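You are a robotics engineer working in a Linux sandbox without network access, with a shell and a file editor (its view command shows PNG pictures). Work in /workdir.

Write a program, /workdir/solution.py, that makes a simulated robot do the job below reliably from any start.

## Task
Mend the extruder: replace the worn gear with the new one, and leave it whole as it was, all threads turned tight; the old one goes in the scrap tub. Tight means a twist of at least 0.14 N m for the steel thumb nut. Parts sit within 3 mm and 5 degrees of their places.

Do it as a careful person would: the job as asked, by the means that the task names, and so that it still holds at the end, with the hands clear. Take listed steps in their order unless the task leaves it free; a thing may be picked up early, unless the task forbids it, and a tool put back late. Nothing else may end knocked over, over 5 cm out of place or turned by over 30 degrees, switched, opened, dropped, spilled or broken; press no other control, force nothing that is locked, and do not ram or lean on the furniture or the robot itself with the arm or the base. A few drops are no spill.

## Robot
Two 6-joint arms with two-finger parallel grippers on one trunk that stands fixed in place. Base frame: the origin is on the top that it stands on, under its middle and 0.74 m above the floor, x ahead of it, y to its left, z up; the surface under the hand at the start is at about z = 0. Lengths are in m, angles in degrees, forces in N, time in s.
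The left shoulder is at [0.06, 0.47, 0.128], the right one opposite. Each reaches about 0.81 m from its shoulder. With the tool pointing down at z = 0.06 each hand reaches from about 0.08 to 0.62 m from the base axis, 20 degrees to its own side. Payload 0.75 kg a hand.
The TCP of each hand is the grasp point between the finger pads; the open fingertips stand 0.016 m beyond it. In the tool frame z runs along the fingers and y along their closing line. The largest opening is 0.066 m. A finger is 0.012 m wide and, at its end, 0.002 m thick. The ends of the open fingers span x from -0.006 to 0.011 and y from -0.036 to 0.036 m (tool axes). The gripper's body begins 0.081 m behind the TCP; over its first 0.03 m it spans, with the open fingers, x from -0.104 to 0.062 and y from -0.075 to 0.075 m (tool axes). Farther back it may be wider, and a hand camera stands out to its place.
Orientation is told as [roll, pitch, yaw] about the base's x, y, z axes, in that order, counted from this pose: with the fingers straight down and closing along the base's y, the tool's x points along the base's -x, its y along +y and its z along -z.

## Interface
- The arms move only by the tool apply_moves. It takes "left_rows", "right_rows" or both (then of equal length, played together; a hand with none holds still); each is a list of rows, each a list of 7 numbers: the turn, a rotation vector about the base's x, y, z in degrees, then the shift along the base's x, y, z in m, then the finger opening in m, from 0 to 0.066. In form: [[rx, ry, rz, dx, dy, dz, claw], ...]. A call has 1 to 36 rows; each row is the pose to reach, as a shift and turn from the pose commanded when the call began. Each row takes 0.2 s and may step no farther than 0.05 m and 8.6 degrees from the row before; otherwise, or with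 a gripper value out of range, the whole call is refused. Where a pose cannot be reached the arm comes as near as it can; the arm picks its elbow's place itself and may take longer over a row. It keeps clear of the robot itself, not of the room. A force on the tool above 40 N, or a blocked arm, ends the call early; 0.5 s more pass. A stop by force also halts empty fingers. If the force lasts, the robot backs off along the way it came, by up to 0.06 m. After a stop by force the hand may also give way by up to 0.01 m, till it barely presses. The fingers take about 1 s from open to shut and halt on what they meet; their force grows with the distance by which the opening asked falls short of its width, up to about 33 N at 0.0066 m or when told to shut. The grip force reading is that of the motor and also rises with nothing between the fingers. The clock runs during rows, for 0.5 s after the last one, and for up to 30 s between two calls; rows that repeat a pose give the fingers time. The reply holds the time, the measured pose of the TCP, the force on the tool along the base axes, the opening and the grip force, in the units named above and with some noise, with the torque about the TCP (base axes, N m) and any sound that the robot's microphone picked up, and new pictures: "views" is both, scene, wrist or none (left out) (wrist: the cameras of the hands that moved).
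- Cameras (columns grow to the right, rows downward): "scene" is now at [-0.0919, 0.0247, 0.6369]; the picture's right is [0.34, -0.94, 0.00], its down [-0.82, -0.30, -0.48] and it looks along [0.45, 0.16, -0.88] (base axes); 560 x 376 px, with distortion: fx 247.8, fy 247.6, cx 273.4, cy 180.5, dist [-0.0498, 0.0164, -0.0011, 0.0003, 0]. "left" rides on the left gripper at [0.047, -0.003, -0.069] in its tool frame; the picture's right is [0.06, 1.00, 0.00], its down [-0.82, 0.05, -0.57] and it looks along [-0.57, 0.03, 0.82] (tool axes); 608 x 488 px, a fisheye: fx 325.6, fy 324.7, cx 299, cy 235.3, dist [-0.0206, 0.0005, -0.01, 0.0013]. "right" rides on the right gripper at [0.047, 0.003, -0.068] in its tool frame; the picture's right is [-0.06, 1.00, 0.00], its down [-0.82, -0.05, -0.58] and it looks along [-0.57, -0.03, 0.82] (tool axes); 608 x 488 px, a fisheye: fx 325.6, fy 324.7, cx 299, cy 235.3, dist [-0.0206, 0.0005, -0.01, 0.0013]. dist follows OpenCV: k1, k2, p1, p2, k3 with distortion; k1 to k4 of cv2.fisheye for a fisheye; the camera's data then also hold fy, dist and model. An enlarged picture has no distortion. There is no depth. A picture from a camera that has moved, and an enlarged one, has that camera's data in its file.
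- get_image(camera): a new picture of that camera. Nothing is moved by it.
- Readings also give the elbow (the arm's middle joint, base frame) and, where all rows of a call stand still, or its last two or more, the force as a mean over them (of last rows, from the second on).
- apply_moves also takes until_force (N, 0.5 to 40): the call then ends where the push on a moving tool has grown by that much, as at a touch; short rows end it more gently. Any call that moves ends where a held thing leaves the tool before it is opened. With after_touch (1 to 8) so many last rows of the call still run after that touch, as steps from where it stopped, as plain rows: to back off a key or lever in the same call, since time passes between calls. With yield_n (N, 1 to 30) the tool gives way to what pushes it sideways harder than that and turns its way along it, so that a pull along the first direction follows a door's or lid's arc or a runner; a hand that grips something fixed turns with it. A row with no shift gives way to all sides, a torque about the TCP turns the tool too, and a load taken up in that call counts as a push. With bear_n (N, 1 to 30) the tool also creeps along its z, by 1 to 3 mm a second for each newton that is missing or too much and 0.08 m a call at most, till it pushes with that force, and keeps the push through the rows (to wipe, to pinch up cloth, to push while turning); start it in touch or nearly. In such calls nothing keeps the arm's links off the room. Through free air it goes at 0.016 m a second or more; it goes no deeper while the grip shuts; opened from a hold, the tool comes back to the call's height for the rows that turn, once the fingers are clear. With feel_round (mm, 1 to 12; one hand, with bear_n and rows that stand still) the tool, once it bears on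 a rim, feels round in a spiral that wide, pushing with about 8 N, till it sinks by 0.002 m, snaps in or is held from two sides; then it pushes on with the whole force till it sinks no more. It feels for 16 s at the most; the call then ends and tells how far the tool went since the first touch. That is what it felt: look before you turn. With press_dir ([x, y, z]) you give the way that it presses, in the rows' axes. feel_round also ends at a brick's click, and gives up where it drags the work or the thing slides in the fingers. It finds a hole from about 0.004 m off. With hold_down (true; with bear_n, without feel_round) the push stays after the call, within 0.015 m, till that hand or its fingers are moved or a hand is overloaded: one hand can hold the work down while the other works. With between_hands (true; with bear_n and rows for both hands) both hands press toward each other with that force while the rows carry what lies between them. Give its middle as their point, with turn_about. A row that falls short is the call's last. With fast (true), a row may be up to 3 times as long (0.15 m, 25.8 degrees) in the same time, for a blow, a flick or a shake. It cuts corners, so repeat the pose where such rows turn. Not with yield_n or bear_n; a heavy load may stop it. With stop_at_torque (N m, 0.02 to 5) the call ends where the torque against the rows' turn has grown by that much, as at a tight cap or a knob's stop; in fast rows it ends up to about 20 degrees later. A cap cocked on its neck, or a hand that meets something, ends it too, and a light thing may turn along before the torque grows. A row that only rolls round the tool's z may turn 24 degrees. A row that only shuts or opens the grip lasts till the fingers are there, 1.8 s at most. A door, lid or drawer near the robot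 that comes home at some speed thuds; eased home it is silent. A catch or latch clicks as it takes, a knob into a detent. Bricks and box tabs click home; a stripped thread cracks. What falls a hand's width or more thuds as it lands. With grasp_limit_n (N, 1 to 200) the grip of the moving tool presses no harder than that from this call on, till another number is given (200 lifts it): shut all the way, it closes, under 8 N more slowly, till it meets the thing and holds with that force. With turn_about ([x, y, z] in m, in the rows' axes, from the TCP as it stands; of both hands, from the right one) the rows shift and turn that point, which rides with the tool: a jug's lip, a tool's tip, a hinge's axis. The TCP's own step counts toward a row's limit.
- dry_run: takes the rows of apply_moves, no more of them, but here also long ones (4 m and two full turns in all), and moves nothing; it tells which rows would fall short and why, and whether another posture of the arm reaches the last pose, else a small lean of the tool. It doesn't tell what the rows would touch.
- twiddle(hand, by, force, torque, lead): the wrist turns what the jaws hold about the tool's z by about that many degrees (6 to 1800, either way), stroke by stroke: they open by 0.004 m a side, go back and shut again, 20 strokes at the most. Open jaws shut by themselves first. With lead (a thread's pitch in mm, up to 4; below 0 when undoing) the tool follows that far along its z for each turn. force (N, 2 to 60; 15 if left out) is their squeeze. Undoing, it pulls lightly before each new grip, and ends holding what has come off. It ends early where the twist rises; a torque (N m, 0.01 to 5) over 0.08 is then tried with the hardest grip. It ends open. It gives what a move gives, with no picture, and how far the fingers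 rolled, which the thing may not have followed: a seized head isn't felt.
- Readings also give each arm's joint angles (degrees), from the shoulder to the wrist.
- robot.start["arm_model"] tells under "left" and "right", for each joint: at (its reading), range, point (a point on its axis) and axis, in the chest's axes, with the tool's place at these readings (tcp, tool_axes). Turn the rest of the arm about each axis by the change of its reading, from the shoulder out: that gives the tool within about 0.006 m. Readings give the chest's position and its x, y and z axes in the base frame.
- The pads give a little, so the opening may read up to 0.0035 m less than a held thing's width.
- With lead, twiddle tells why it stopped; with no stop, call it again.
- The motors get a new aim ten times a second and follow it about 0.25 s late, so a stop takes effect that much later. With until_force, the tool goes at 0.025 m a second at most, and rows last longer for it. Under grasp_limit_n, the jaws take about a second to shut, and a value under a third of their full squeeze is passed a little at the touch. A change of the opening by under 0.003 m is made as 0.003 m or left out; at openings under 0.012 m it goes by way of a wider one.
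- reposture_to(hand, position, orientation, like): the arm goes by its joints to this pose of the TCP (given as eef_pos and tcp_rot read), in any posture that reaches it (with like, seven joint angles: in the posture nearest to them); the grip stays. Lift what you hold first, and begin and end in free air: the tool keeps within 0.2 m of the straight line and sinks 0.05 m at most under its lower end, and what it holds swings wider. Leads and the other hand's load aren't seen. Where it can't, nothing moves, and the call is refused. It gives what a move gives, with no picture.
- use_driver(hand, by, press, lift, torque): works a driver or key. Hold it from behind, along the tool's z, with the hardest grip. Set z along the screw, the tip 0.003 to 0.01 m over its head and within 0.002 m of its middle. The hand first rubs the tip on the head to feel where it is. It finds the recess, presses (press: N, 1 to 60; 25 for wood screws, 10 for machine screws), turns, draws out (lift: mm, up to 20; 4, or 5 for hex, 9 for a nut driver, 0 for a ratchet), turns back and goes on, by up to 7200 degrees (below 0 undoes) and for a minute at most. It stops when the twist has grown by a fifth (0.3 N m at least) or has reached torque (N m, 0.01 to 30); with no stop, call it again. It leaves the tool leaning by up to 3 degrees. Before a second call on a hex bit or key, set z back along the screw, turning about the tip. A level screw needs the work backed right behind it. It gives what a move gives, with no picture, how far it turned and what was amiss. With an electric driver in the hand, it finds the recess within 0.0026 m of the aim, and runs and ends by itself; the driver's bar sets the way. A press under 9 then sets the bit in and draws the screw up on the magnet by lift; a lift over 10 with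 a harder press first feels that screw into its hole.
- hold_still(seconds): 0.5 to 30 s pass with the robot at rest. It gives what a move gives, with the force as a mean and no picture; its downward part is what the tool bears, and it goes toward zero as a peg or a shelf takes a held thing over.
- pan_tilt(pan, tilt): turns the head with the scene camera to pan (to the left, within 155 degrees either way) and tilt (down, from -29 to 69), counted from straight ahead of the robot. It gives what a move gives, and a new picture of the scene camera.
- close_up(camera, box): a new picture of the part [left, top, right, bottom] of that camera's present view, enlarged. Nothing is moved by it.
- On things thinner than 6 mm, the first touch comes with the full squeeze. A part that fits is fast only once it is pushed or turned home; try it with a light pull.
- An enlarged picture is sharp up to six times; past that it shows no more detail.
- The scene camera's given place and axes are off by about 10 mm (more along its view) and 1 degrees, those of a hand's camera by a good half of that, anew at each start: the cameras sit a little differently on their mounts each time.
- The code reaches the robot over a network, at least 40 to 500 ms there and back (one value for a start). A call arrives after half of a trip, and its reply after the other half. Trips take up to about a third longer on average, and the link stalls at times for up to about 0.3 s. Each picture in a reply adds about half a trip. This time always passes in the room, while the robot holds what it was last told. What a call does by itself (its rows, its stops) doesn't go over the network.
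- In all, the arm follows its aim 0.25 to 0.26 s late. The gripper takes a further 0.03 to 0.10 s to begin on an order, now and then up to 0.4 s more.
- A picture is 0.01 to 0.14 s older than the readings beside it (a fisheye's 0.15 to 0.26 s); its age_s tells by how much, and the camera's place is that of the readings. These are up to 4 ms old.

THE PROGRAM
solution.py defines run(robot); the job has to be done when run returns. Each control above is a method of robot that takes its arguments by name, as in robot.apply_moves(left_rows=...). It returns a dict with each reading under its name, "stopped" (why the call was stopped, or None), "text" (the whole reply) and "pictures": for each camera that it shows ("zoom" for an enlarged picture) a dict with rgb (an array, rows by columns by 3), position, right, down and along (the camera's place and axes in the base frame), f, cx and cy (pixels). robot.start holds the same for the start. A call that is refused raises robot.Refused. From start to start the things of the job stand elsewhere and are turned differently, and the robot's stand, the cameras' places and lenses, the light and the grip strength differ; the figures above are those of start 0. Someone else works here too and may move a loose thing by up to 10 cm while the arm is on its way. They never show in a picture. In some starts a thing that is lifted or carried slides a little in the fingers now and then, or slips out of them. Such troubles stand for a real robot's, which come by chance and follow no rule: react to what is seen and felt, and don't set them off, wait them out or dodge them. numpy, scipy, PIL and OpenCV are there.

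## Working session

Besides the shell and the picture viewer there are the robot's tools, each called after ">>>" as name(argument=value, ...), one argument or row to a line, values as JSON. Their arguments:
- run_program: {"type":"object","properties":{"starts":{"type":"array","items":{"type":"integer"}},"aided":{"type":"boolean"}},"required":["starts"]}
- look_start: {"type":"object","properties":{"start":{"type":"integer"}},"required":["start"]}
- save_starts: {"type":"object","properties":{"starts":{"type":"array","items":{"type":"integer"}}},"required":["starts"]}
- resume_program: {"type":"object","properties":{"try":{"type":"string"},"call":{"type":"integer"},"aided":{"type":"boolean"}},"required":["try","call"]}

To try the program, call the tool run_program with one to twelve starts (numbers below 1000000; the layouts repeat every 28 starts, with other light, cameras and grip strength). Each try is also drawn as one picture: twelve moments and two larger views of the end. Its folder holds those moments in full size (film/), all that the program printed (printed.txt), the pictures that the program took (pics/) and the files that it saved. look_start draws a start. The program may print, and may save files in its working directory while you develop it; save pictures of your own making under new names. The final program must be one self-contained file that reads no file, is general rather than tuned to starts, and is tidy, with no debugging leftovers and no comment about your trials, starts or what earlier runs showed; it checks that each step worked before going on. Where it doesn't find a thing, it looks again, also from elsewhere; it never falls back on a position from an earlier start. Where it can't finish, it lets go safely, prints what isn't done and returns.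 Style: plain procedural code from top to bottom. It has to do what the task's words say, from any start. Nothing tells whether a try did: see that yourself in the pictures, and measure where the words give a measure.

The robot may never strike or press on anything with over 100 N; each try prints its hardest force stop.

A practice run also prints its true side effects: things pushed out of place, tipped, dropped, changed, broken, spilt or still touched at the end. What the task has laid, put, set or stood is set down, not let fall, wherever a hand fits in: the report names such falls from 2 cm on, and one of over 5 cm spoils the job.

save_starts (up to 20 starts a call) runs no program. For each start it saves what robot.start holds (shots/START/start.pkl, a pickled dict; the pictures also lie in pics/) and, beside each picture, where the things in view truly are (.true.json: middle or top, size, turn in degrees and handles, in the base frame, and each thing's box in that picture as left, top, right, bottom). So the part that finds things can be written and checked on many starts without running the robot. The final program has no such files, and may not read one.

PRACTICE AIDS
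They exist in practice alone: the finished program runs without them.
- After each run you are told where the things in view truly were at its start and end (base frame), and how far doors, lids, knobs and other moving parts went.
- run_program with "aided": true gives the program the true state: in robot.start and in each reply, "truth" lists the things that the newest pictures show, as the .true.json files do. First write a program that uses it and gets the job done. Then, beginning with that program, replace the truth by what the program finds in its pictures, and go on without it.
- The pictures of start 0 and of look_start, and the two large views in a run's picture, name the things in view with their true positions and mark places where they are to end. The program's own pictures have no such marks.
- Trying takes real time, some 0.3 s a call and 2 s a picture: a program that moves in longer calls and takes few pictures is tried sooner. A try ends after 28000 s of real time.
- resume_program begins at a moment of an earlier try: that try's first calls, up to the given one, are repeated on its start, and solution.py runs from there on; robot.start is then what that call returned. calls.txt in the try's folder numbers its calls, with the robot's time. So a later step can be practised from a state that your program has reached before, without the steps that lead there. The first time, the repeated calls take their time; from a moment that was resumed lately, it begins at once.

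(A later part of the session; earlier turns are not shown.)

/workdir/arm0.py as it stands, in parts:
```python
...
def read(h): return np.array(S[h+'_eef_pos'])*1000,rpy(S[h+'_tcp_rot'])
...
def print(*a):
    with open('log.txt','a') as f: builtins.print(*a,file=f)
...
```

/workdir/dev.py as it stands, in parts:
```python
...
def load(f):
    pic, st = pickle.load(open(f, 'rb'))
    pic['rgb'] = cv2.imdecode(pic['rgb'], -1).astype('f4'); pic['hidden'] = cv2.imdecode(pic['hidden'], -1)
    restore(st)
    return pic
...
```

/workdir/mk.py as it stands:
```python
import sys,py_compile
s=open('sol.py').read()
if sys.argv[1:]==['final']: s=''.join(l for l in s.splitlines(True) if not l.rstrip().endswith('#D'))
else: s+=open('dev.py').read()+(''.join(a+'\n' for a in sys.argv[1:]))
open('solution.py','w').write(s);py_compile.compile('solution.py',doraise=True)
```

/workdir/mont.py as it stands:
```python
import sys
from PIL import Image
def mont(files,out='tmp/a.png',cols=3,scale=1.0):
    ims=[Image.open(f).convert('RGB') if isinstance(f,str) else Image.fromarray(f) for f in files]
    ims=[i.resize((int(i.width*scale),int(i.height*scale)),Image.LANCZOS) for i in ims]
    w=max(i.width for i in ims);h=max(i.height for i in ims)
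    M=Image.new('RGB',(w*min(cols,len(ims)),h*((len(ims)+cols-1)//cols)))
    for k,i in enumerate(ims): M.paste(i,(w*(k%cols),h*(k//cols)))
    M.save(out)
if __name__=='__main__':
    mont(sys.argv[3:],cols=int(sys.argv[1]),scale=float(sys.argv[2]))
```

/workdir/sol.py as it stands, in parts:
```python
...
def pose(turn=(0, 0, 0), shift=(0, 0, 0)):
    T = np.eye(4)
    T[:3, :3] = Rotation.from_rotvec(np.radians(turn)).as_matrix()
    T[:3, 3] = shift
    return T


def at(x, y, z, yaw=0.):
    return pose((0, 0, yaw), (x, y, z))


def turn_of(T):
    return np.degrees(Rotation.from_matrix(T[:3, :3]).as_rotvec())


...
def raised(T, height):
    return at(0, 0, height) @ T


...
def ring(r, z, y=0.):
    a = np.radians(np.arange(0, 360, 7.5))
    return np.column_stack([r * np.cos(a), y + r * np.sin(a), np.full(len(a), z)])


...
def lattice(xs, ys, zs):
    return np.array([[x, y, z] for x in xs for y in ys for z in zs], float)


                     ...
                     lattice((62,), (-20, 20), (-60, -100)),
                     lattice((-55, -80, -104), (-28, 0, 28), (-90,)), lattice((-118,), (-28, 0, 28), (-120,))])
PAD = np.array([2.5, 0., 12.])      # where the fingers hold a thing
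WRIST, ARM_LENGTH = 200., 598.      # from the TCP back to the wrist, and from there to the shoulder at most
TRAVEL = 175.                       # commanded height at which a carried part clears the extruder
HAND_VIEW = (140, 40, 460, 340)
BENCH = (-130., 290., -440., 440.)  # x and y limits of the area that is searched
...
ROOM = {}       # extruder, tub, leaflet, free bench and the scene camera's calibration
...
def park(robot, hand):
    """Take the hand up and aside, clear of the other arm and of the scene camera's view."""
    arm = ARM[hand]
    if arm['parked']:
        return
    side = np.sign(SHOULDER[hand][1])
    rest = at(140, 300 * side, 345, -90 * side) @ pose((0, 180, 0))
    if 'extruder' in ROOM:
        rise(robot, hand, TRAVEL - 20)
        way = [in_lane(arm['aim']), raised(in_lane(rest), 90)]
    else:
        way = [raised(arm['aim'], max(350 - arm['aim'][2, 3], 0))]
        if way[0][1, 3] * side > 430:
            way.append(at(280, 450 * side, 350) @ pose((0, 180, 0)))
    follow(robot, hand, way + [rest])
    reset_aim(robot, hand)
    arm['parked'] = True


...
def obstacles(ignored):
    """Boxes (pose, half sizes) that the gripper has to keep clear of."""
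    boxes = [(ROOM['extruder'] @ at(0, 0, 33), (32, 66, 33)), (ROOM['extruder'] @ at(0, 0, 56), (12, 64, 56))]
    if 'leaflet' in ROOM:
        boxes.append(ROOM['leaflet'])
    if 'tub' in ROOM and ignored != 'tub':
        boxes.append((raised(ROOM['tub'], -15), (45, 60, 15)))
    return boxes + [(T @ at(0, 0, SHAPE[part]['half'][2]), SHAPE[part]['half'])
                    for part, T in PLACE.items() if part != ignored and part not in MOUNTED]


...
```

>>> run_program(
  starts=[35,28],
  aided=true,
)

```text
start 35: the program crashed; ended at 4 s after 2 calls; force stops 1, the hardest at 40 N; side effects: none; picture: runs/022_start35/film.png
truly, at the start (base frame, m): new gear middle [0.027, -0.296, 0.014], turned 119.0 degrees; gear bridge middle [0.095, -0.02, 0.09], turned -90.0 degrees; steel thumb nut middle [0.095, 0.034, 0.101], turned -90.0 degrees; steel thumb nut middle [0.095, -0.074, 0.101], turned -90.0 degrees; worn gear middle [0.095, -0.028, 0.062], turned -90.0 degrees; scrap tub top [0.095, 0.25, 0.004], turned -90.0 degrees
truly, at the end (base frame, m): new gear middle [0.027, -0.296, 0.014], turned 119.0 degrees; gear bridge middle [0.095, -0.02, 0.09], turned -90.0 degrees; steel thumb nut middle [0.095, 0.034, 0.101], turned -90.0 degrees; steel thumb nut middle [0.095, -0.074, 0.101], turned -90.0 degrees; worn gear middle [0.095, -0.028, 0.062], turned -90.0 degrees; scrap tub top [0.095, 0.25, 0.004], turned -90.0 degrees
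Stopped: stopped in row 8 (right hand): the arm was blocked (hand on something outside); the commanded pose is now the measured one. Not done: unscrew the right nut, lay aside the right nut, unscrew the left nut, lay aside the left nut, lay aside the bridge, lay aside the bearing, scrap the worn gear, mount the new gear, mount the bearing, mount the bridge, screw down the right nut, screw down the left nut.
Traceback (most recent call last):
  File "solution.py", line 1253, in run
    try: main(robot)
         ~~~~^^^^^^^
  File "solution.py", line 1256, in main
    def main(robot): real_run(robot)
                     ~~~~~~~~^^^^^^^
  File "solution.py", line 1188, in run
    park(robot, hand)
    ~~~~^^^^^^^^^^^^^
  File "solution.py", line 520, in park
    follow(robot, hand, way + [rest])
    ~~~~~~^^^^^^^^^^^^^^^^^^^^^^^^^^^
  File "solution.py", line 465, in follow
    send(robot, hand, path[1:] + path[-1:])
    ~~~~^^^^^^^^^^^^^^^^^^^^^^^^^^^^^^^^^^^
  File "solution.py", line 456, in send
    raise RuntimeError(trouble)
RuntimeError: stopped in row 6 (right hand): the force on the tool passed its limit at 40 N (the readings are from after the stop); the commanded pose is now the measured one

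start 28: the program crashed; ended at 4 s after 2 calls; force stops 2, the hardest at 44 N; side effects: none; picture: runs/022_start28/film.png
truly, at the start (base frame, m): new gear middle [0.009, 0.126, 0.014], turned -104.0 degrees; gear bridge middle [0.095, -0.02, 0.09], turned -90.0 degrees; steel thumb nut middle [0.095, 0.034, 0.101], turned -90.0 degrees; steel thumb nut middle [0.095, -0.074, 0.101], turned -90.0 degrees; worn gear middle [0.095, -0.028, 0.062], turned -90.0 degrees; scrap tub top [0.095, 0.25, 0.004], turned -90.0 degrees; leaflet middle [0.265, -0.016, 0.142], turned -89.0 degrees; scrap tub middle [0.095, 0.25, 0.015], turned -90.0 degrees
truly, at the end (base frame, m): new gear middle [0.009, 0.126, 0.014], turned -104.0 degrees; gear bridge middle [0.095, -0.02, 0.09], turned -90.0 degrees; steel thumb nut middle [0.095, 0.034, 0.101], turned -90.0 degrees; steel thumb nut middle [0.095, -0.074, 0.101], turned -90.0 degrees; worn gear middle [0.095, -0.028, 0.062], turned -90.0 degrees; scrap tub top [0.095, 0.25, 0.004], turned -90.0 degrees; leaflet middle [0.265, -0.016, 0.142], turned -89.0 degrees; scrap tub middle [0.095, 0.25, 0.015], turned -90.0 degrees
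Stopped: stopped in row 9 (right hand): the force on the tool passed its limit at 44 N (the readings are from after the stop); the commanded pose is now the measured one. Not done: unscrew the right nut, lay aside the right nut, unscrew the left nut, lay aside the left nut, lay aside the bridge, lay aside the bearing, scrap the worn gear, mount the new gear, mount the bearing, mount the bridge, screw down the right nut, screw down the left nut.
Traceback (most recent call last):
  File "solution.py", line 1253, in run
    try: main(robot)
         ~~~~^^^^^^^
  File "solution.py", line 1256, in main
    def main(robot): real_run(robot)
                     ~~~~~~~~^^^^^^^
  File "solution.py", line 1188, in run
    park(robot, hand)
    ~~~~^^^^^^^^^^^^^
  File "solution.py", line 520, in park
    follow(robot, hand, way + [rest])
    ~~~~~~^^^^^^^^^^^^^^^^^^^^^^^^^^^
  File "solution.py", line 465, in follow
    send(robot, hand, path[1:] + path[-1:])
    ~~~~^^^^^^^^^^^^^^^^^^^^^^^^^^^^^^^^^^^
  File "solution.py", line 456, in send
    raise RuntimeError(trouble)
RuntimeError: stopped in row 5 (right hand): the force on the tool passed its limit at 40 N (the readings are from after the stop); the commanded pose is now the measured one
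```

View /workdir/runs/022_start35/film.png

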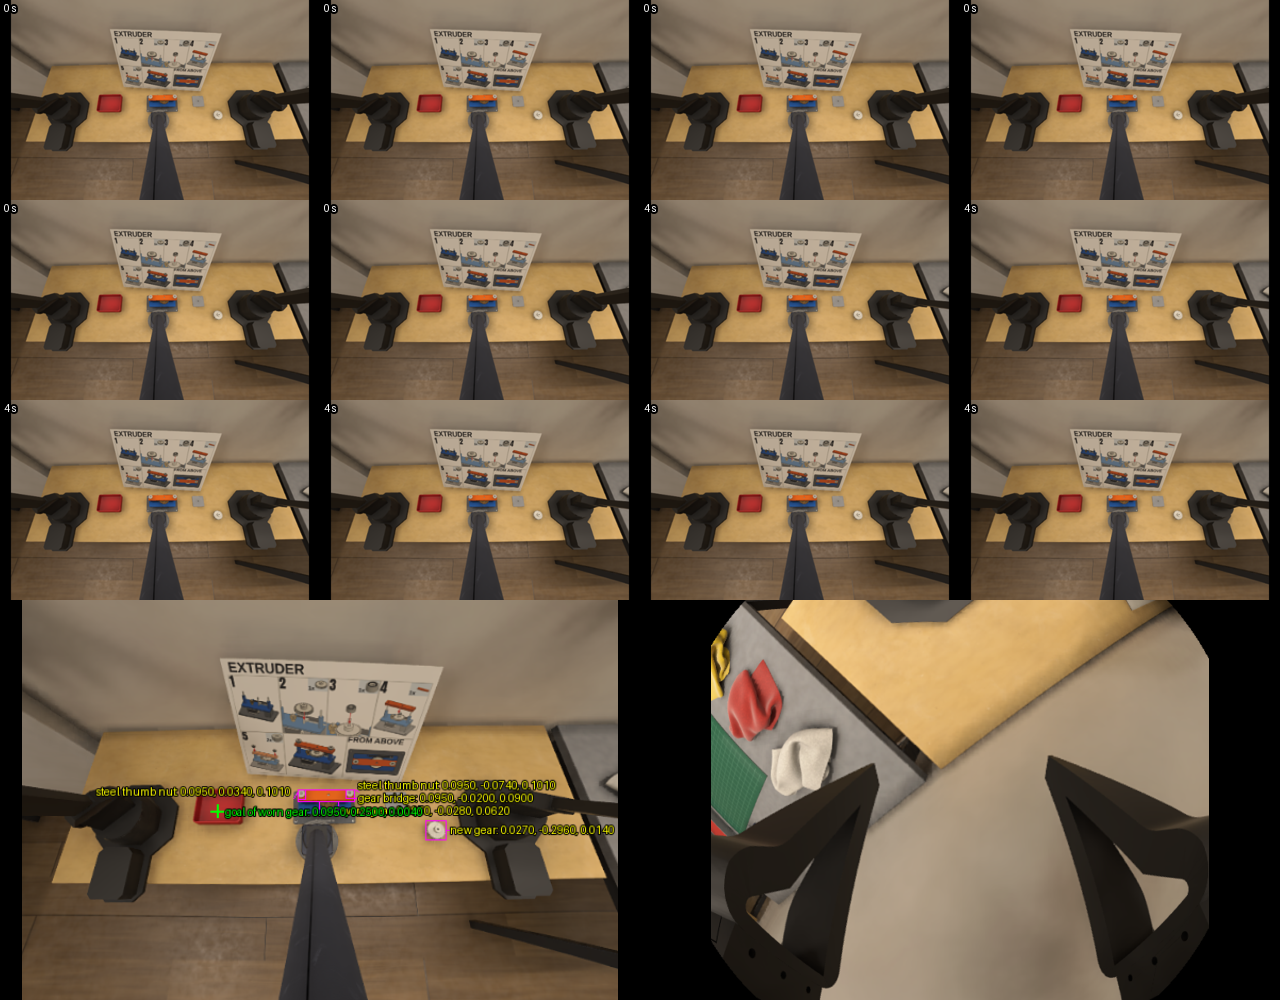

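```bash
cd /workdir && python3 - <<'EOF'
import pickle,numpy as np
for s in range(28):
    st=pickle.load(open(f'shots/{s}/start.pkl','rb'))
    print(s,[ (np.array(st[h+'_eef_pos'])*1000).round().astype(int).tolist()+[round(st[h+'_tcp_rot'][2])] for h in ('right','left')])
EOF
ls runs/022_start35 runs/022_start35/film; cat runs/022_start35/log.txt | head -3
```

```text
0 [[228, -643, 325, 0], [217, 192, 259, 0]]
1 [[220, -277, 312, 0], [300, 470, 306, 0]]
2 [[228, -643, 326, 0], [228, 643, 321, 0]]
3 [[228, -642, 325, 0], [202, 208, 344, 0]]
4 [[228, -642, 325, 0], [228, 642, 319, 0]]
5 [[228, -271, 317, 0], [297, 470, 310, 0]]
6 [[222, -276, 259, 0], [227, 642, 256, 0]]
7 [[229, -642, 325, 0], [228, 642, 322, 0]]
8 [[228, -643, 325, 0], [228, 642, 320, 0]]
9 [[209, -286, 340, 0], [300, 470, 324, 0]]
10 [[226, -273, 340, 0], [300, 470, 324, 0]]
11 [[204, -290, 338, 0], [300, 470, 324, 0]]
12 [[228, -643, 325, 0], [228, 643, 322, 0]]
13 [[196, -214, 283, 0], [300, 471, 278, 0]]
14 [[196, -213, 353, 0], [300, 470, 324, 0]]
15 [[192, -216, 354, 0], [295, 471, 322, 0]]
16 [[230, -176, 299, 0], [227, 642, 296, 0]]
17 [[193, -216, 359, 0], [298, 470, 322, 0]]
18 [[224, -183, 291, 0], [227, 642, 284, 0]]
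19 [[228, -642, 325, 0], [228, 642, 320, 0]]
20 [[232, -348, 380, 0], [300, 470, 324, 0]]
21 [[196, -212, 259, 0], [300, 470, 324, 0]]
22 [[222, -187, 258, 0], [227, 643, 325, 0]]
23 [[223, -275, 294, 0], [300, 470, 289, 0]]
24 [[222, -276, 337, 0], [300, 470, 324, 0]]
25 [[196, -214, 280, 0], [227, 642, 275, 0]]
26 [[228, -643, 326, 0], [228, 642, 320, 0]]
27 [[232, -268, 359, 0], [299, 470, 323, 0]]
runs/022_start35:
calls.txt
film
film.png
log.txt
pics
printed.txt
solution.py

runs/022_start35/film:
00_0s.png
01_0s.png
02_0s.png
03_0s.png
04_0s.png
05_0s.png
06_4s.png
07_4s.png
08_4s.png
09_4s.png
10_4s.png
11_4s.png
1 0   TEXT ['stopped in row 8 (right hand): the arm was blocked (hand on something outside); the commanded pose is now the measured one']
2 2   TEXT ['stopped in row 6 (right hand): the force on the tool passed its limit at 40 N (the readings are from after the stop); the commanded pose is now the measured one']
2 4 CRASH Traceback (most recent call last):
```

```bash
cd /workdir
python3 - <<'EOF'
s=open('sol.py').read()
def rep(a,b,n=1):
    global s
    assert s.count(a)==n,(s.count(a),a)
    s=s.replace(a,b)
rep('''        way = [raised(arm['aim'], max(350 - arm['aim'][2, 3], 0))]
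        if way[0][1, 3] * side > 430:
            way.append(at(280, 450 * side, 350) @ pose((0, 180, 0)))
''','''        high = raised(arm['aim'], max(350 - arm['aim'][2, 3], 0))
        back = at(-40, 0, 0) @ high
        way = [high, back, pose(turn_of(rest), back[:3, 3])]
        if back[1, 3] * side > 400:
            way += [pose(turn_of(rest), (235, y * side, 350)) for y in (530, 410) if y < back[1, 3] * side]
''')
rep('''                     lattice((-55, -80, -104), (-28, 0, 28), (-90,)), lattice((-118,), (-28, 0, 28), (-120,))])
''','''                     lattice((-55, -80, -104), (-28, 0, 28), (-90,)), lattice((-118,), (-28, 0, 28), (-120,)),
                     ring(50, -200)[::6]])
''')
rep('''    if 'leaflet' in ROOM:
        boxes.append(ROOM['leaflet'])
''','''    boxes.append((at(WALL + 500, 0, 0), (500, 2000, 2000)))
    if 'leaflet' in ROOM:
        boxes.append(ROOM['leaflet'])
''')
rep('''HAND_VIEW = ''','''WALL = 330.                         # the gripper stays short of this x
HAND_VIEW = ''')
open('sol.py','w').write(s)
EOF
python3 mk.py
```

```text
(no output)
```

>>> run_program(
  starts=[35,28],
  aided=true,
)

```text
start 35: the program ran to its end; ended at 945 s after 663 calls; force stops 0; side effects: none; picture: runs/023_start35/film.png
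truly, at the start (base frame, m): new gear middle [0.027, -0.296, 0.014], turned 119.0 degrees; gear bridge middle [0.095, -0.02, 0.09], turned -90.0 degrees; steel thumb nut middle [0.095, 0.034, 0.101], turned -90.0 degrees; steel thumb nut middle [0.095, -0.074, 0.101], turned -90.0 degrees; worn gear middle [0.095, -0.028, 0.062], turned -90.0 degrees; scrap tub top [0.095, 0.25, 0.004], turned -90.0 degrees
truly, at the end (base frame, m): new gear middle [0.027, -0.296, 0.014], turned 119.0 degrees; gear bearing middle [-0.032, -0.178, 0.004], turned -60.0 degrees; gear bridge middle [0.017, -0.161, 0.005], turned -89.0 degrees; steel thumb nut middle [-0.032, -0.081, 0.006], turned -96.0 degrees; steel thumb nut middle [-0.039, -0.13, 0.006], turned -132.0 degrees; worn gear middle [0.095, -0.028, 0.062], turned -90.0 degrees; scrap tub top [0.095, 0.25, 0.004], turned -90.0 degrees; scrap tub middle [0.095, 0.25, 0.015], turned -90.0 degrees; gear holder middle [0.105, -0.21, 0.009], turned -90.0 degrees; leaflet middle [0.255, -0.026, 0.142], turned -94.0 degrees
Stopped: the worn gear was not found. Not done: scrap the worn gear, mount the new gear, mount the bearing, mount the bridge, screw down the right nut, screw down the left nut.

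start 28: the program ran to its end; ended at 663 s after 362 calls; force stops 2, the hardest at 48 N; side effects: ex gear is still touched; picture: runs/023_start28/film.png
truly, at the start (base frame, m): new gear middle [0.009, 0.126, 0.014], turned -104.0 degrees; gear bridge middle [0.095, -0.02, 0.09], turned -90.0 degrees; steel thumb nut middle [0.095, 0.034, 0.101], turned -90.0 degrees; steel thumb nut middle [0.095, -0.074, 0.101], turned -90.0 degrees; worn gear middle [0.095, -0.028, 0.062], turned -90.0 degrees; scrap tub top [0.095, 0.25, 0.004], turned -90.0 degrees; leaflet middle [0.265, -0.016, 0.142], turned -89.0 degrees; scrap tub middle [0.095, 0.25, 0.015], turned -90.0 degrees
truly, at the end (base frame, m): new gear middle [0.138, 0.304, 0.317], turned -115.0 degrees; gear bearing middle [-0.031, -0.198, 0.004], turned -60.0 degrees; gear bridge middle [0.016, -0.157, 0.005], turned -89.0 degrees; steel thumb nut middle [-0.033, -0.151, 0.006], turned 136.0 degrees; steel thumb nut middle [-0.039, -0.101, 0.006], turned -171.0 degrees; worn gear middle [0.096, 0.246, 0.018], turned -89.0 degrees; scrap tub top [0.095, 0.25, 0.004], turned -90.0 degrees; scrap tub middle [0.095, 0.25, 0.015], turned -90.0 degrees; gear holder middle [0.105, -0.21, 0.009], turned -90.0 degrees; leaflet middle [0.265, -0.016, 0.142], turned -89.0 degrees
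Stopped: the left hand does not see the extruder well. Not done: mount the new gear, mount the bearing, mount the bridge, screw down the right nut, screw down the left nut.
```

```bash
cd /workdir; grep -v -E '^\S+ \S+   (lower|fit|stroke)' runs/023_start35/log.txt | cut -c1-170 | head -130
```

```text
7 16 extruder (104.9 219.4 -4.7 y-0.5 t0.3) 54 0.15
8 16 extruder (100.9 -33.2 3.3 y-0.5 t0.9) 257 0.74
10 16 tub (101.0 234.5 30.0 y-0.0 t0.0) T(95 250 4 y-90.0 tNone) (95 250 15 y-90.0 t0)
10 16 leaflet (263.9 -42.1 0.0 y-4.6 t0.0) 214 T(255 -26 142 y-94.0 t0)
11 16 search new gear (28.1 -305.2 9.2 y-0.1 t0.8) (30.0 -309.6 0.0 y-0.1 t0.8) T(27 -296 14 y119.0 t0)
11 16 ==== STAGE unscrew right nut real 12
14 25 mount right 133 0.58 [-0.01 -0.41  0.09 -5.97  0.77  1.26]
14 25 bearings right 307 0.9 change [ -0.94  -0.36  -1.98   8.35 -15.35   1.3 ]
17 28 bearings right 326 0.91 change [ 0.06  0.05  0.05  0.17 -0.1   0.29]
17 28 look right nut (100.4 -87.4 95.5 y-0.5 t0.0) T(95 34 101 y-90.0 t0) (95 -74 101 y-90.0 t0)
18 32   approach [ 0.46  0.06 -0.17  0.08  1.69 -5.51]
19 34   approach [ 0.36  0.06 -0.07 -0.42 -1.61  0.69]
20 38   approach [ 0.46  0.06  0.13 -0.62 -0.61 -0.11]
26 46 twist right nut 60 None False 0.01 -0.02 16.6 T(95 34 101 y-90.0 t0) (95 -74 101 y-31.0 t0)
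28 51   approach [ 0.36  0.06 -0.07 -0.82  0.19 -5.41]
29 54   approach [ 0.36 -0.04 -0.07  0.18  0.29 -0.91]
55 130 bearings right 327 0.9 change [-0.04  0.02 -0.01  0.03  0.09 -0.  ]
55 130 look right nut (100.1 -87.2 100.2 y-0.5 t0.1) T(95 34 101 y-90.0 t0) (95 -74 106 y-162.0 t0)
55 130 ==== STAGE lay_aside right nut real 88
56 130 choose right (100.1 -84.7 119.7 y90.0 t0.0) roll 6 room 22.9
59 133 bearings right 326 0.9 change [ 0.05 -0.01 -0.01  0.11 -0.13  0.2 ]
59 133 look right nut (100.1 -87.2 100.3 y-0.5 t0.1) T(95 34 101 y-90.0 t0) (95 -74 106 y-162.0 t0)
60 136   approach [ 0.54  0.18 -0.45 -0.67  0.97 -5.77]
61 136 bearings right 358 0.93 change [-0.09  0.08  0.04 -0.11  0.21 -0.57]
61 136 look right nut (100.1 -87.1 100.1 y-0.5 t0.2) T(95 34 101 y-90.0 t0) (95 -74 106 y-162.0 t0)
62 140   approach [ 0.32  0.13 -0.09 -0.96  0.16 -5.96]
63 143   approach [ 0.52  0.03 -0.09  0.34  1.06  0.14]
66 146 gripped right nut 16.9 [-0.5 -0.  -0.   0.1 -0.9  0.7] 24.1
90 148 choose right (-34.7 -142.5 20.2 y120.0 t0.5) roll 14 room 52.6
99 165 put right nut -0.7 T(95 34 101 y-90.0 t0) (-39 -130 6 y-132.0 t0)
103 170 look right nut (-33.5 -144.3 -0.1 y29.5 t0.2) T(95 34 101 y-90.0 t0) (-39 -130 6 y-132.0 t0)
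103 170 ==== STAGE unscrew left nut real 120
107 178 bearings right 408 0.89 change [ 0.18 -0.03 -0.22  0.5  -0.58  0.08]
107 178 look left nut (101.5 20.6 95.2 y-0.6 t0.2) T(95 34 101 y-90.0 t0) (-39 -130 6 y-132.0 t0)
108 181   approach [ 0.62 -0.12 -0.37 -0.62  0.4  -1.43]
114 190 twist left nut 60 None False 0.02 -0.02 16.6 T(95 34 101 y-31.0 t0) (-39 -130 6 y-132.0 t0)
116 195   approach [ 1.32 -0.22 -0.26 -0.92  0.3   0.87]
145 280 bearings right 411 0.9 change [ 0.26  0.01 -0.08  0.26 -0.95  0.21]
145 280 look left nut (101.8 19.9 100.0 y-0.5 t0.2) T(95 34 106 y115.0 t0) (-39 -130 6 y-132.0 t0)
145 280 ==== STAGE lay_aside left nut real 184
146 280 choose right (101.8 22.4 119.5 y90.0 t0.0) roll 5 room 22.8
149 284 bearings right 380 0.89 change [-0.39 -0.03  0.01 -0.06  1.29 -0.23]
149 284 look left nut (101.8 20.8 100.0 y-0.5 t0.4) T(95 34 106 y115.0 t0) (-39 -130 6 y-132.0 t0)
150 287   approach [ 1.14 -0.07 -0.39  0.27  0.12  1.27]
151 287 bearings right 458 0.93 change [ 0.04  0.08  0.03 -0.19  0.07  0.08]
151 287 look left nut (101.8 20.9 99.8 y-0.6 t0.4) T(95 34 106 y115.0 t0) (-39 -130 6 y-132.0 t0)
152 290   approach [ 1.   -0.14 -0.13 -0.51 -0.57 -1.32]
157 296 gripped left nut 16.9 [-0.9  0.2  0.2 -0.2 -0.1 -1.1] 23.2
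170 298 choose right (-27.0 -98.0 18.4 y-120.0 t0.6) roll 137 room 24.8
179 317 put left nut -0.6 T(-32 -81 6 y-96.0 t0) (-39 -130 6 y-132.0 t0)
183 321 look left nut (-26.3 -95.3 0.2 y149.0 t0.4) T(-32 -81 6 y-96.0 t0) (-39 -130 6 y-132.0 t0)
183 321 ==== STAGE lay_aside bridge real 214
184 321 choose right (100.9 -30.7 104.0 y89.5 t0.0) roll 5 room 15.1
188 333 bearings right 449 0.92 change [ 0.02  0.02  0.1  -0.18 -0.13  0.07]
188 333 look bridge (100.9 -33.3 85.4 y-0.5 t0.2) T(95 -20 90 y-90.0 t0)
189 336   approach [ 0.58  0.25 -0.16  0.17 -0.17 -4.65]
190 336 bearings right 473 0.94 change [ 0.02  0.03  0.04 -0.    0.44 -0.31]
190 336 look bridge (100.9 -33.3 85.2 y-0.5 t0.1) T(95 -20 90 y-90.0 t0)
191 339   approach [ 0.55  0.14 -0.51 -0.23  0.28 -4.61]
192 342   approach [ 0.55  0.04  0.19 -0.53 -0.72  0.79]
195 346 gripped bridge 23.400000000000002 [-0.5 -0.  -0.3  0.8 -0.4  0.4] 23.7
197 348 choose right (22.9 -173.9 19.4 y89.7 t0.5) roll -7 room 26.0
206 362 put bridge 0.5 T(17 -161 5 y-89.0 t0)
210 367 look bridge (22.3 -174.6 -0.2 y0.0 t0.0) T(17 -161 5 y-89.0 t0)
210 367 ==== STAGE lay_aside bearing real 242
211 367 choose right (100.8 -38.4 94.5 y90.0 t0.0) roll 5 room 14.8
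215 375 bearings right 288 0.76 change [-0.   -0.01  0.04  0.1  -0.35  0.28]
215 375 look bearing (100.8 -40.8 76.4 y-0.5 t0.0) T(95 -28 80 y-90.0 t0)
216 378   approach [ 0.44  0.06 -0.11  0.43  0.7  -4.43]
217 378 bearings right 316 0.75 change [-0.01  0.02  0.06 -0.2   0.26 -0.1 ]
217 378 look bearing (100.8 -40.9 76.6 y-0.5 t0.1) T(95 -28 80 y-90.0 t0)
218 381   approach [ 0.45  0.06 -0.27 -0.05 -0.24 -5.04]
219 384   approach [ 0.55 -0.04  0.03 -0.65  0.36  0.56]
223 389 gripped bearing 14.8 [-0.6  0.  -0.   0.2 -0.4 -0.8] 23.6
225 391 choose right (-27.0 -190.1 17.7 y120.0 t0.6) roll 13 room 19.5
236 409 put bearing -1.1 T(-32 -178 4 y-60.0 t0)
240 414 look bearing (-27.0 -191.3 -0.1 y29.7 t0.1) T(-32 -178 4 y-60.0 t0)
240 414 ==== STAGE scrap worn gear real 273
244 422 choose left (100.8 -43.4 84.5 y-90.0 t0.0) roll -5 room 14.8
247 429 mount left 130 0.58 [ 0.26  0.39  0.35 -1.79 -4.01  6.45]
247 429 bearings left 292 0.78 change [  1.    -2.64  -2.57  10.75 -14.64   1.85]
250 433 bearings left 250 0.8 change [-0.47 -0.02 -0.06 -1.1   0.91 -0.56]
250 433 look worn gear (101.1 -39.5 52.3 y-0.6 t0.3) T(95 -28 62 y-90.0 t0)
251 436   approach [-0.73  0.18 -0.5  -0.77 -0.79 -4.03]
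252 436 bearings left 256 0.78 change [-0.05  0.04 -0.15 -0.26  0.08  0.09]
252 436 look worn gear None T(95 -28 62 y-90.0 t0)
252 436 TROUBLE scrap worn gear the worn gear is not where it was T(95 -28 62 y-90.0 t0)
255 441 ==== STAGE scrap worn gear real 288
259 447 tub (101.1 233.9 30.0 y-1.0 t0.0) T(95 250 4 y-90.0 tNone) (95 250 15 y-90.0 t0)
259 447 leaflet (264.0 -40.1 0.0 y-4.6 t0.0) 213 T(255 -26 142 y-94.0 t0)
311 511 TROUBLE scrap worn gear the worn gear was not found T(95 -28 62 y-90.0 t0)
313 513 ==== STAGE scrap worn gear real 342
317 517 tub (101.2 234.2 30.0 y-0.8 t0.0) T(95 250 4 y-90.0 tNone) (95 250 15 y-90.0 t0)
317 517 leaflet (263.9 -42.1 0.0 y-4.6 t0.0) 214 T(255 -26 142 y-94.0 t0)
369 582 TROUBLE scrap worn gear the worn gear was not found T(95 -28 62 y-90.0 t0)
371 584 ==== STAGE scrap worn gear real 396
375 589 tub (101.1 234.0 30.0 y-0.8 t0.0) T(95 250 4 y-90.0 tNone) (95 250 15 y-90.0 t0)
375 589 leaflet (264.0 -40.1 0.0 y-4.6 t0.0) 213 T(255 -26 142 y-94.0 t0)
427 653 TROUBLE scrap worn gear the worn gear was not found T(95 -28 62 y-90.0 t0)
429 656 ==== STAGE scrap worn gear real 448
433 660 tub (101.2 234.0 30.0 y-0.9 t0.0) T(95 250 4 y-90.0 tNone) (95 250 15 y-90.0 t0)
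433 660 leaflet (264.0 -40.1 0.0 y-4.6 t0.0) 213 T(255 -26 142 y-94.0 t0)
485 725 TROUBLE scrap worn gear the worn gear was not found T(95 -28 62 y-90.0 t0)
487 727 ==== STAGE scrap worn gear real 502
491 732 tub (100.9 234.2 30.0 y-0.9 t0.0) T(95 250 4 y-90.0 tNone) (95 250 15 y-90.0 t0)
491 732 leaflet (264.0 -40.1 0.0 y-4.6 t0.0) 213 T(255 -26 142 y-94.0 t0)
543 796 TROUBLE scrap worn gear the worn gear was not found T(95 -28 62 y-90.0 t0)
545 798 ==== STAGE scrap worn gear real 560
549 802 tub (101.1 234.1 30.0 y-0.9 t0.0) T(95 250 4 y-90.0 tNone) (95 250 15 y-90.0 t0)
549 802 leaflet (264.0 -40.1 0.0 y-4.6 t0.0) 213 T(255 -26 142 y-94.0 t0)
601 867 TROUBLE scrap worn gear the worn gear was not found T(95 -28 62 y-90.0 t0)
603 869 ==== STAGE scrap worn gear real 618
607 873 tub (101.2 234.0 30.0 y-0.9 t0.0) T(95 250 4 y-90.0 tNone) (95 250 15 y-90.0 t0)
607 873 leaflet (264.0 -40.1 0.0 y-4.6 t0.0) 213 T(255 -26 142 y-94.0 t0)
659 938 TROUBLE scrap worn gear the worn gear was not found T(95 -28 62 y-90.0 t0)
663 945 END real 676
```

```bash
cd /workdir && grep -E '^25[02] ' runs/023_start35/log.txt | cut -c1-170; awk '/STAGE scrap/{f=1} f' runs/023_start28/log.txt | grep -v -E '^\S+ \S+   (lower|stroke)' | cut -c1-170 | head -70; ls runs/023_start35/k025* runs/023_start28/k02[5-9]* | tr '\n' ' ' | sed 's/runs.023_start//g'
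```

```text
250 433 bearings left 250 0.8 change [-0.47 -0.02 -0.06 -1.1   0.91 -0.56]
250 433   fit worn gear (101.1 -39.5 52.3 y-0.6 t0.3) 129 0.54 True
250 433   fit worn gear (101.1 -39.5 52.3 y-0.5 t0.4) 128 0.54 True
250 433 look worn gear (101.1 -39.5 52.3 y-0.6 t0.3) T(95 -28 62 y-90.0 t0)
252 436 bearings left 256 0.78 change [-0.05  0.04 -0.15 -0.26  0.08  0.09]
252 436   fit worn gear (101.1 -39.2 52.3 y-0.5 t0.8) 118 0.5 True
252 436   fit worn gear (101.1 -39.1 52.3 y-0.5 t0.8) 118 0.5 True
252 436 look worn gear None T(95 -28 62 y-90.0 t0)
252 436 TROUBLE scrap worn gear the worn gear is not where it was T(95 -28 62 y-90.0 t0)
264 497 ==== STAGE scrap worn gear real 330
268 506 choose left (100.5 -30.9 84.5 y-90.0 t0.0) roll -5 room 14.7
271 513 mount left 162 0.57 [  0.57  -0.27  -0.12   7.9   -2.27 -14.28]
271 513 bearings left 326 0.79 change [-0.45  1.77 -1.06  6.62  0.87  3.69]
274 518 bearings left 232 0.75 change [-0.25 -0.01  0.09 -0.77 -0.04  0.56]
274 518   fit worn gear (100.6 -27.6 51.3 y-0.9 t0.4) 168 0.58 True
274 518   fit worn gear (100.6 -27.5 51.3 y-0.9 t0.4) 166 0.58 True
274 518 look worn gear (100.6 -27.6 51.3 y-0.9 t0.4) T(95 -28 62 y-90.0 t0)
275 522   approach [-0.49  0.09 -0.4  -0.05  0.22 -4.34]
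276 522 bearings left 214 0.76 change [-0.08 -0.18  0.06 -0.05  0.24  0.12]
276 522   fit worn gear (100.7 -27.5 51.0 y-0.9 t0.4) 191 0.63 True
276 522   fit worn gear (100.7 -27.5 51.0 y-0.9 t0.4) 188 0.62 True
276 522 look worn gear (100.7 -27.5 51.0 y-0.9 t0.4) T(95 -28 62 y-90.0 t0)
277 525   approach [-0.44  0.15 -0.26 -0.13 -0.47 -4.36]
278 528   approach [-0.43  0.16 -0.06 -0.63 -0.57  0.74]
282 533 gripped worn gear 14.4 [ 0.5 -0.2 -0.1  0.  -0.1  0.3] 31.9
285 538 choose left (103.3 244.3 40.8 y-90.0 t0.5) roll -11 room 61.0
294 553 put worn gear 5.1 T(96 244 18 y-89.0 t7)
298 558   fit worn gear (103.0 242.0 4.9 y-0.8 t0.8) 67 0.25 True
298 558   fit worn gear (103.0 242.0 4.9 y-0.8 t0.8) 67 0.25 True
298 558   fit worn gear (103.3 246.4 9.3 y-0.2 t0.9) 229 0.82 True
298 558   fit worn gear (104.4 250.7 6.9 y-0.0 t0.2) 36 0.13 True
298 558   fit worn gear (116.5 217.5 9.7 y0.0 t0.1) 11 0.06 True
298 558   fit worn gear (113.1 240.8 3.0 y0.1 t0.2) 37 0.16 True
298 558   fit worn gear (107.8 244.6 7.2 y-0.1 t0.2) 26 0.1 True
298 558 look worn gear (103.3 246.4 9.3 y-0.2 t0.9) T(96 246 18 y-89.0 t0)
303 566 tub (103.2 246.6 30.0 y-0.7 t0.0) T(95 250 4 y-90.0 tNone) (95 250 15 y-90.0 t0)
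303 566 leaflet (274.8 -20.8 0.0 y-0.6 t0.0) 214 T(265 -16 142 y-89.0 t0)
303 566 ==== STAGE mount new gear real 374
307 566 choose left (17.4 123.8 36.5 y-80.0 t0.0) roll 17 room 30.1
310 575   fit new gear (15.1 126.0 3.7 y0.1 t0.2) 249 0.88 True
310 575 look new gear (15.1 126.0 3.7 y0.1 t0.2) T(9 126 14 y-104.0 t0)
311 579   approach [-0.51 -0.03 -0.37  0.17 -1.01 -5.94]
312 579   fit new gear (15.3 126.0 3.3 y0.3 t0.3) 263 0.86 True
312 579 look new gear (15.3 126.0 3.3 y0.3 t0.3) T(9 126 14 y-104.0 t0)
313 582   approach [-0.44  0.09 -0.47  0.32 -0.58 -5.74]
314 585   approach [-0.49 -0.02  0.33 -0.28  0.02 -0.34]
318 590 gripped new gear 14.9 [ 0.7 -0.  -0.4  0.3  0.4 -0.3] 31.6
322 602   approach [-0.6  -0.1  -0.33 -0.53 -0.81 -3.14]
323 602   fit new gear (101.2 -27.2 111.0 y-8.4 t0.6) 200 0.76 True
323 602 in hand new gear [ 0.01 -0.25  0.57  0.24 -0.02 -0.35] (101.2 -27.2 111.0 y-8.4 t0.6) T(96 -28 123 y-114.0 t1)
323 602 bearings left 100 0.74 change [ 0.8   0.02 -0.32 -0.2  -4.22 -0.71]
323 602 TROUBLE mount new gear the left hand does not see the extruder well T(96 -28 123 y-114.0 t1)
325 605 ==== STAGE mount new gear real 398
327 609   approach [-0.71  0.14 -0.33 -0.12 -0.08 -3.89]
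328 609   fit new gear (100.7 -27.9 112.1 y-7.4 t0.7) 202 0.77 True
328 609 in hand new gear [-0.02 -0.05  1.04  0.01 -0.    0.02] (100.7 -27.9 112.1 y-7.4 t0.7) T(96 -28 124 y-114.0 t1)
328 609 bearings left 99 0.74 change [ 0.88  0.07 -0.36  0.05 -4.1  -0.61]
328 609 TROUBLE mount new gear the left hand does not see the extruder well T(96 -28 124 y-114.0 t1)
330 612 ==== STAGE mount new gear real 404
332 617   approach [-0.79  0.09 -0.22 -0.51 -0.19 -1.01]
333 617   fit new gear (101.1 -27.7 109.3 y-6.9 t0.9) 199 0.75 True
333 617 in hand new gear [ 0.06 -0.1   0.55  0.04  0.03  0.01] (101.1 -27.7 109.3 y-6.9 t0.9) T(96 -28 121 y-114.0 t1)
333 617 bearings left 100 0.73 change [ 0.84  0.02 -0.37 -0.12 -4.21 -0.64]
333 617 TROUBLE mount new gear the left hand does not see the extruder well T(96 -28 121 y-114.0 t1)
335 620 ==== STAGE mount new gear real 410
337 624   approach [-0.85  0.08 -0.43 -0.79  0.02 -3.11]
338 624   fit new gear (101.3 -27.9 111.4 y-6.4 t0.8) 199 0.75 True
338 624 in hand new gear [-0.07 -0.02  0.32  0.01 -0.03  0.  ] (101.3 -27.9 111.4 y-6.4 t0.8) T(96 -28 123 y-114.0 t1)
338 624 bearings left 98 0.73 change [ 0.73  0.04 -0.28 -0.01 -3.82 -0.46]
338 624 TROUBLE mount new gear the left hand does not see the extruder well T(96 -28 123 y-114.0 t1)
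340 627 ==== STAGE mount new gear real 416
342 632   approach [-0.87  0.1  -0.22 -0.49 -0.5  -1.02]
343 632   fit new gear (101.1 -27.3 109.3 y-5.9 t0.9) 194 0.74 True
343 632 in hand new gear [ 0.04 -0.03  0.65  0.01  0.02  0.  ] (101.1 -27.3 109.3 y-5.9 t0.9) T(96 -28 121 y-114.0 t1)
343 632 bearings left 100 0.74 change [ 0.63  0.14 -0.25  0.01 -3.88 -0.67]
343 632 TROUBLE mount new gear the left hand does not see the extruder well T(96 -28 121 y-114.0 t1)
345 635 ==== STAGE mount new gear real 422
347 639   approach [-1.01  0.02 -0.12 -0.59 -0.39 -0.92]
348 639   fit new gear (101.1 -27.4 109.2 y-6.4 t1.0) 201 0.76 True
28/k0264_part.jpg 28/k0264_right.pkl 28/k0271_bearings.jpg 28/k0271_left.pkl 28/k0274_bearings.jpg 28/k0274_left.pkl 28/k0274_part.jpg 28/k0276_bearings.jpg 28/k0276_left.pkl 28/k0276_part.jpg 28/k0298_left.pkl 28/k0298_part.jpg 35/k0250_bearings.jpg 35/k0250_left.pkl 35/k0250_part.jpg 35/k0252_bearings.jpg 35/k0252_left.pkl 35/k0258_scene.pkl 35/k0259_map.jpg 35/k0259_scene.pkl 
```

```bash
cd /workdir && python3 mont.py 3 0.85 runs/023_start35/k0250_bearings.jpg runs/023_start35/k0250_part.jpg runs/023_start28/k0276_bearings.jpg runs/023_start28/k0276_part.jpg runs/023_start28/k0323_held.jpg runs/023_start28/k0323_bearings.jpg; grep TEXT runs/023_start28/log.txt | cut -c1-200
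```

```text
174 350   TEXT ['stopped in row 2 (right hand): the force on the tool passed its limit at 48 N (the readings are from after the stop); the commanded pose is now the measured one']
248 472   TEXT ['stopped in row 2 (right hand): the force on the tool passed its limit at 47 N (the readings are from after the stop); the commanded pose is now the measured one']
```

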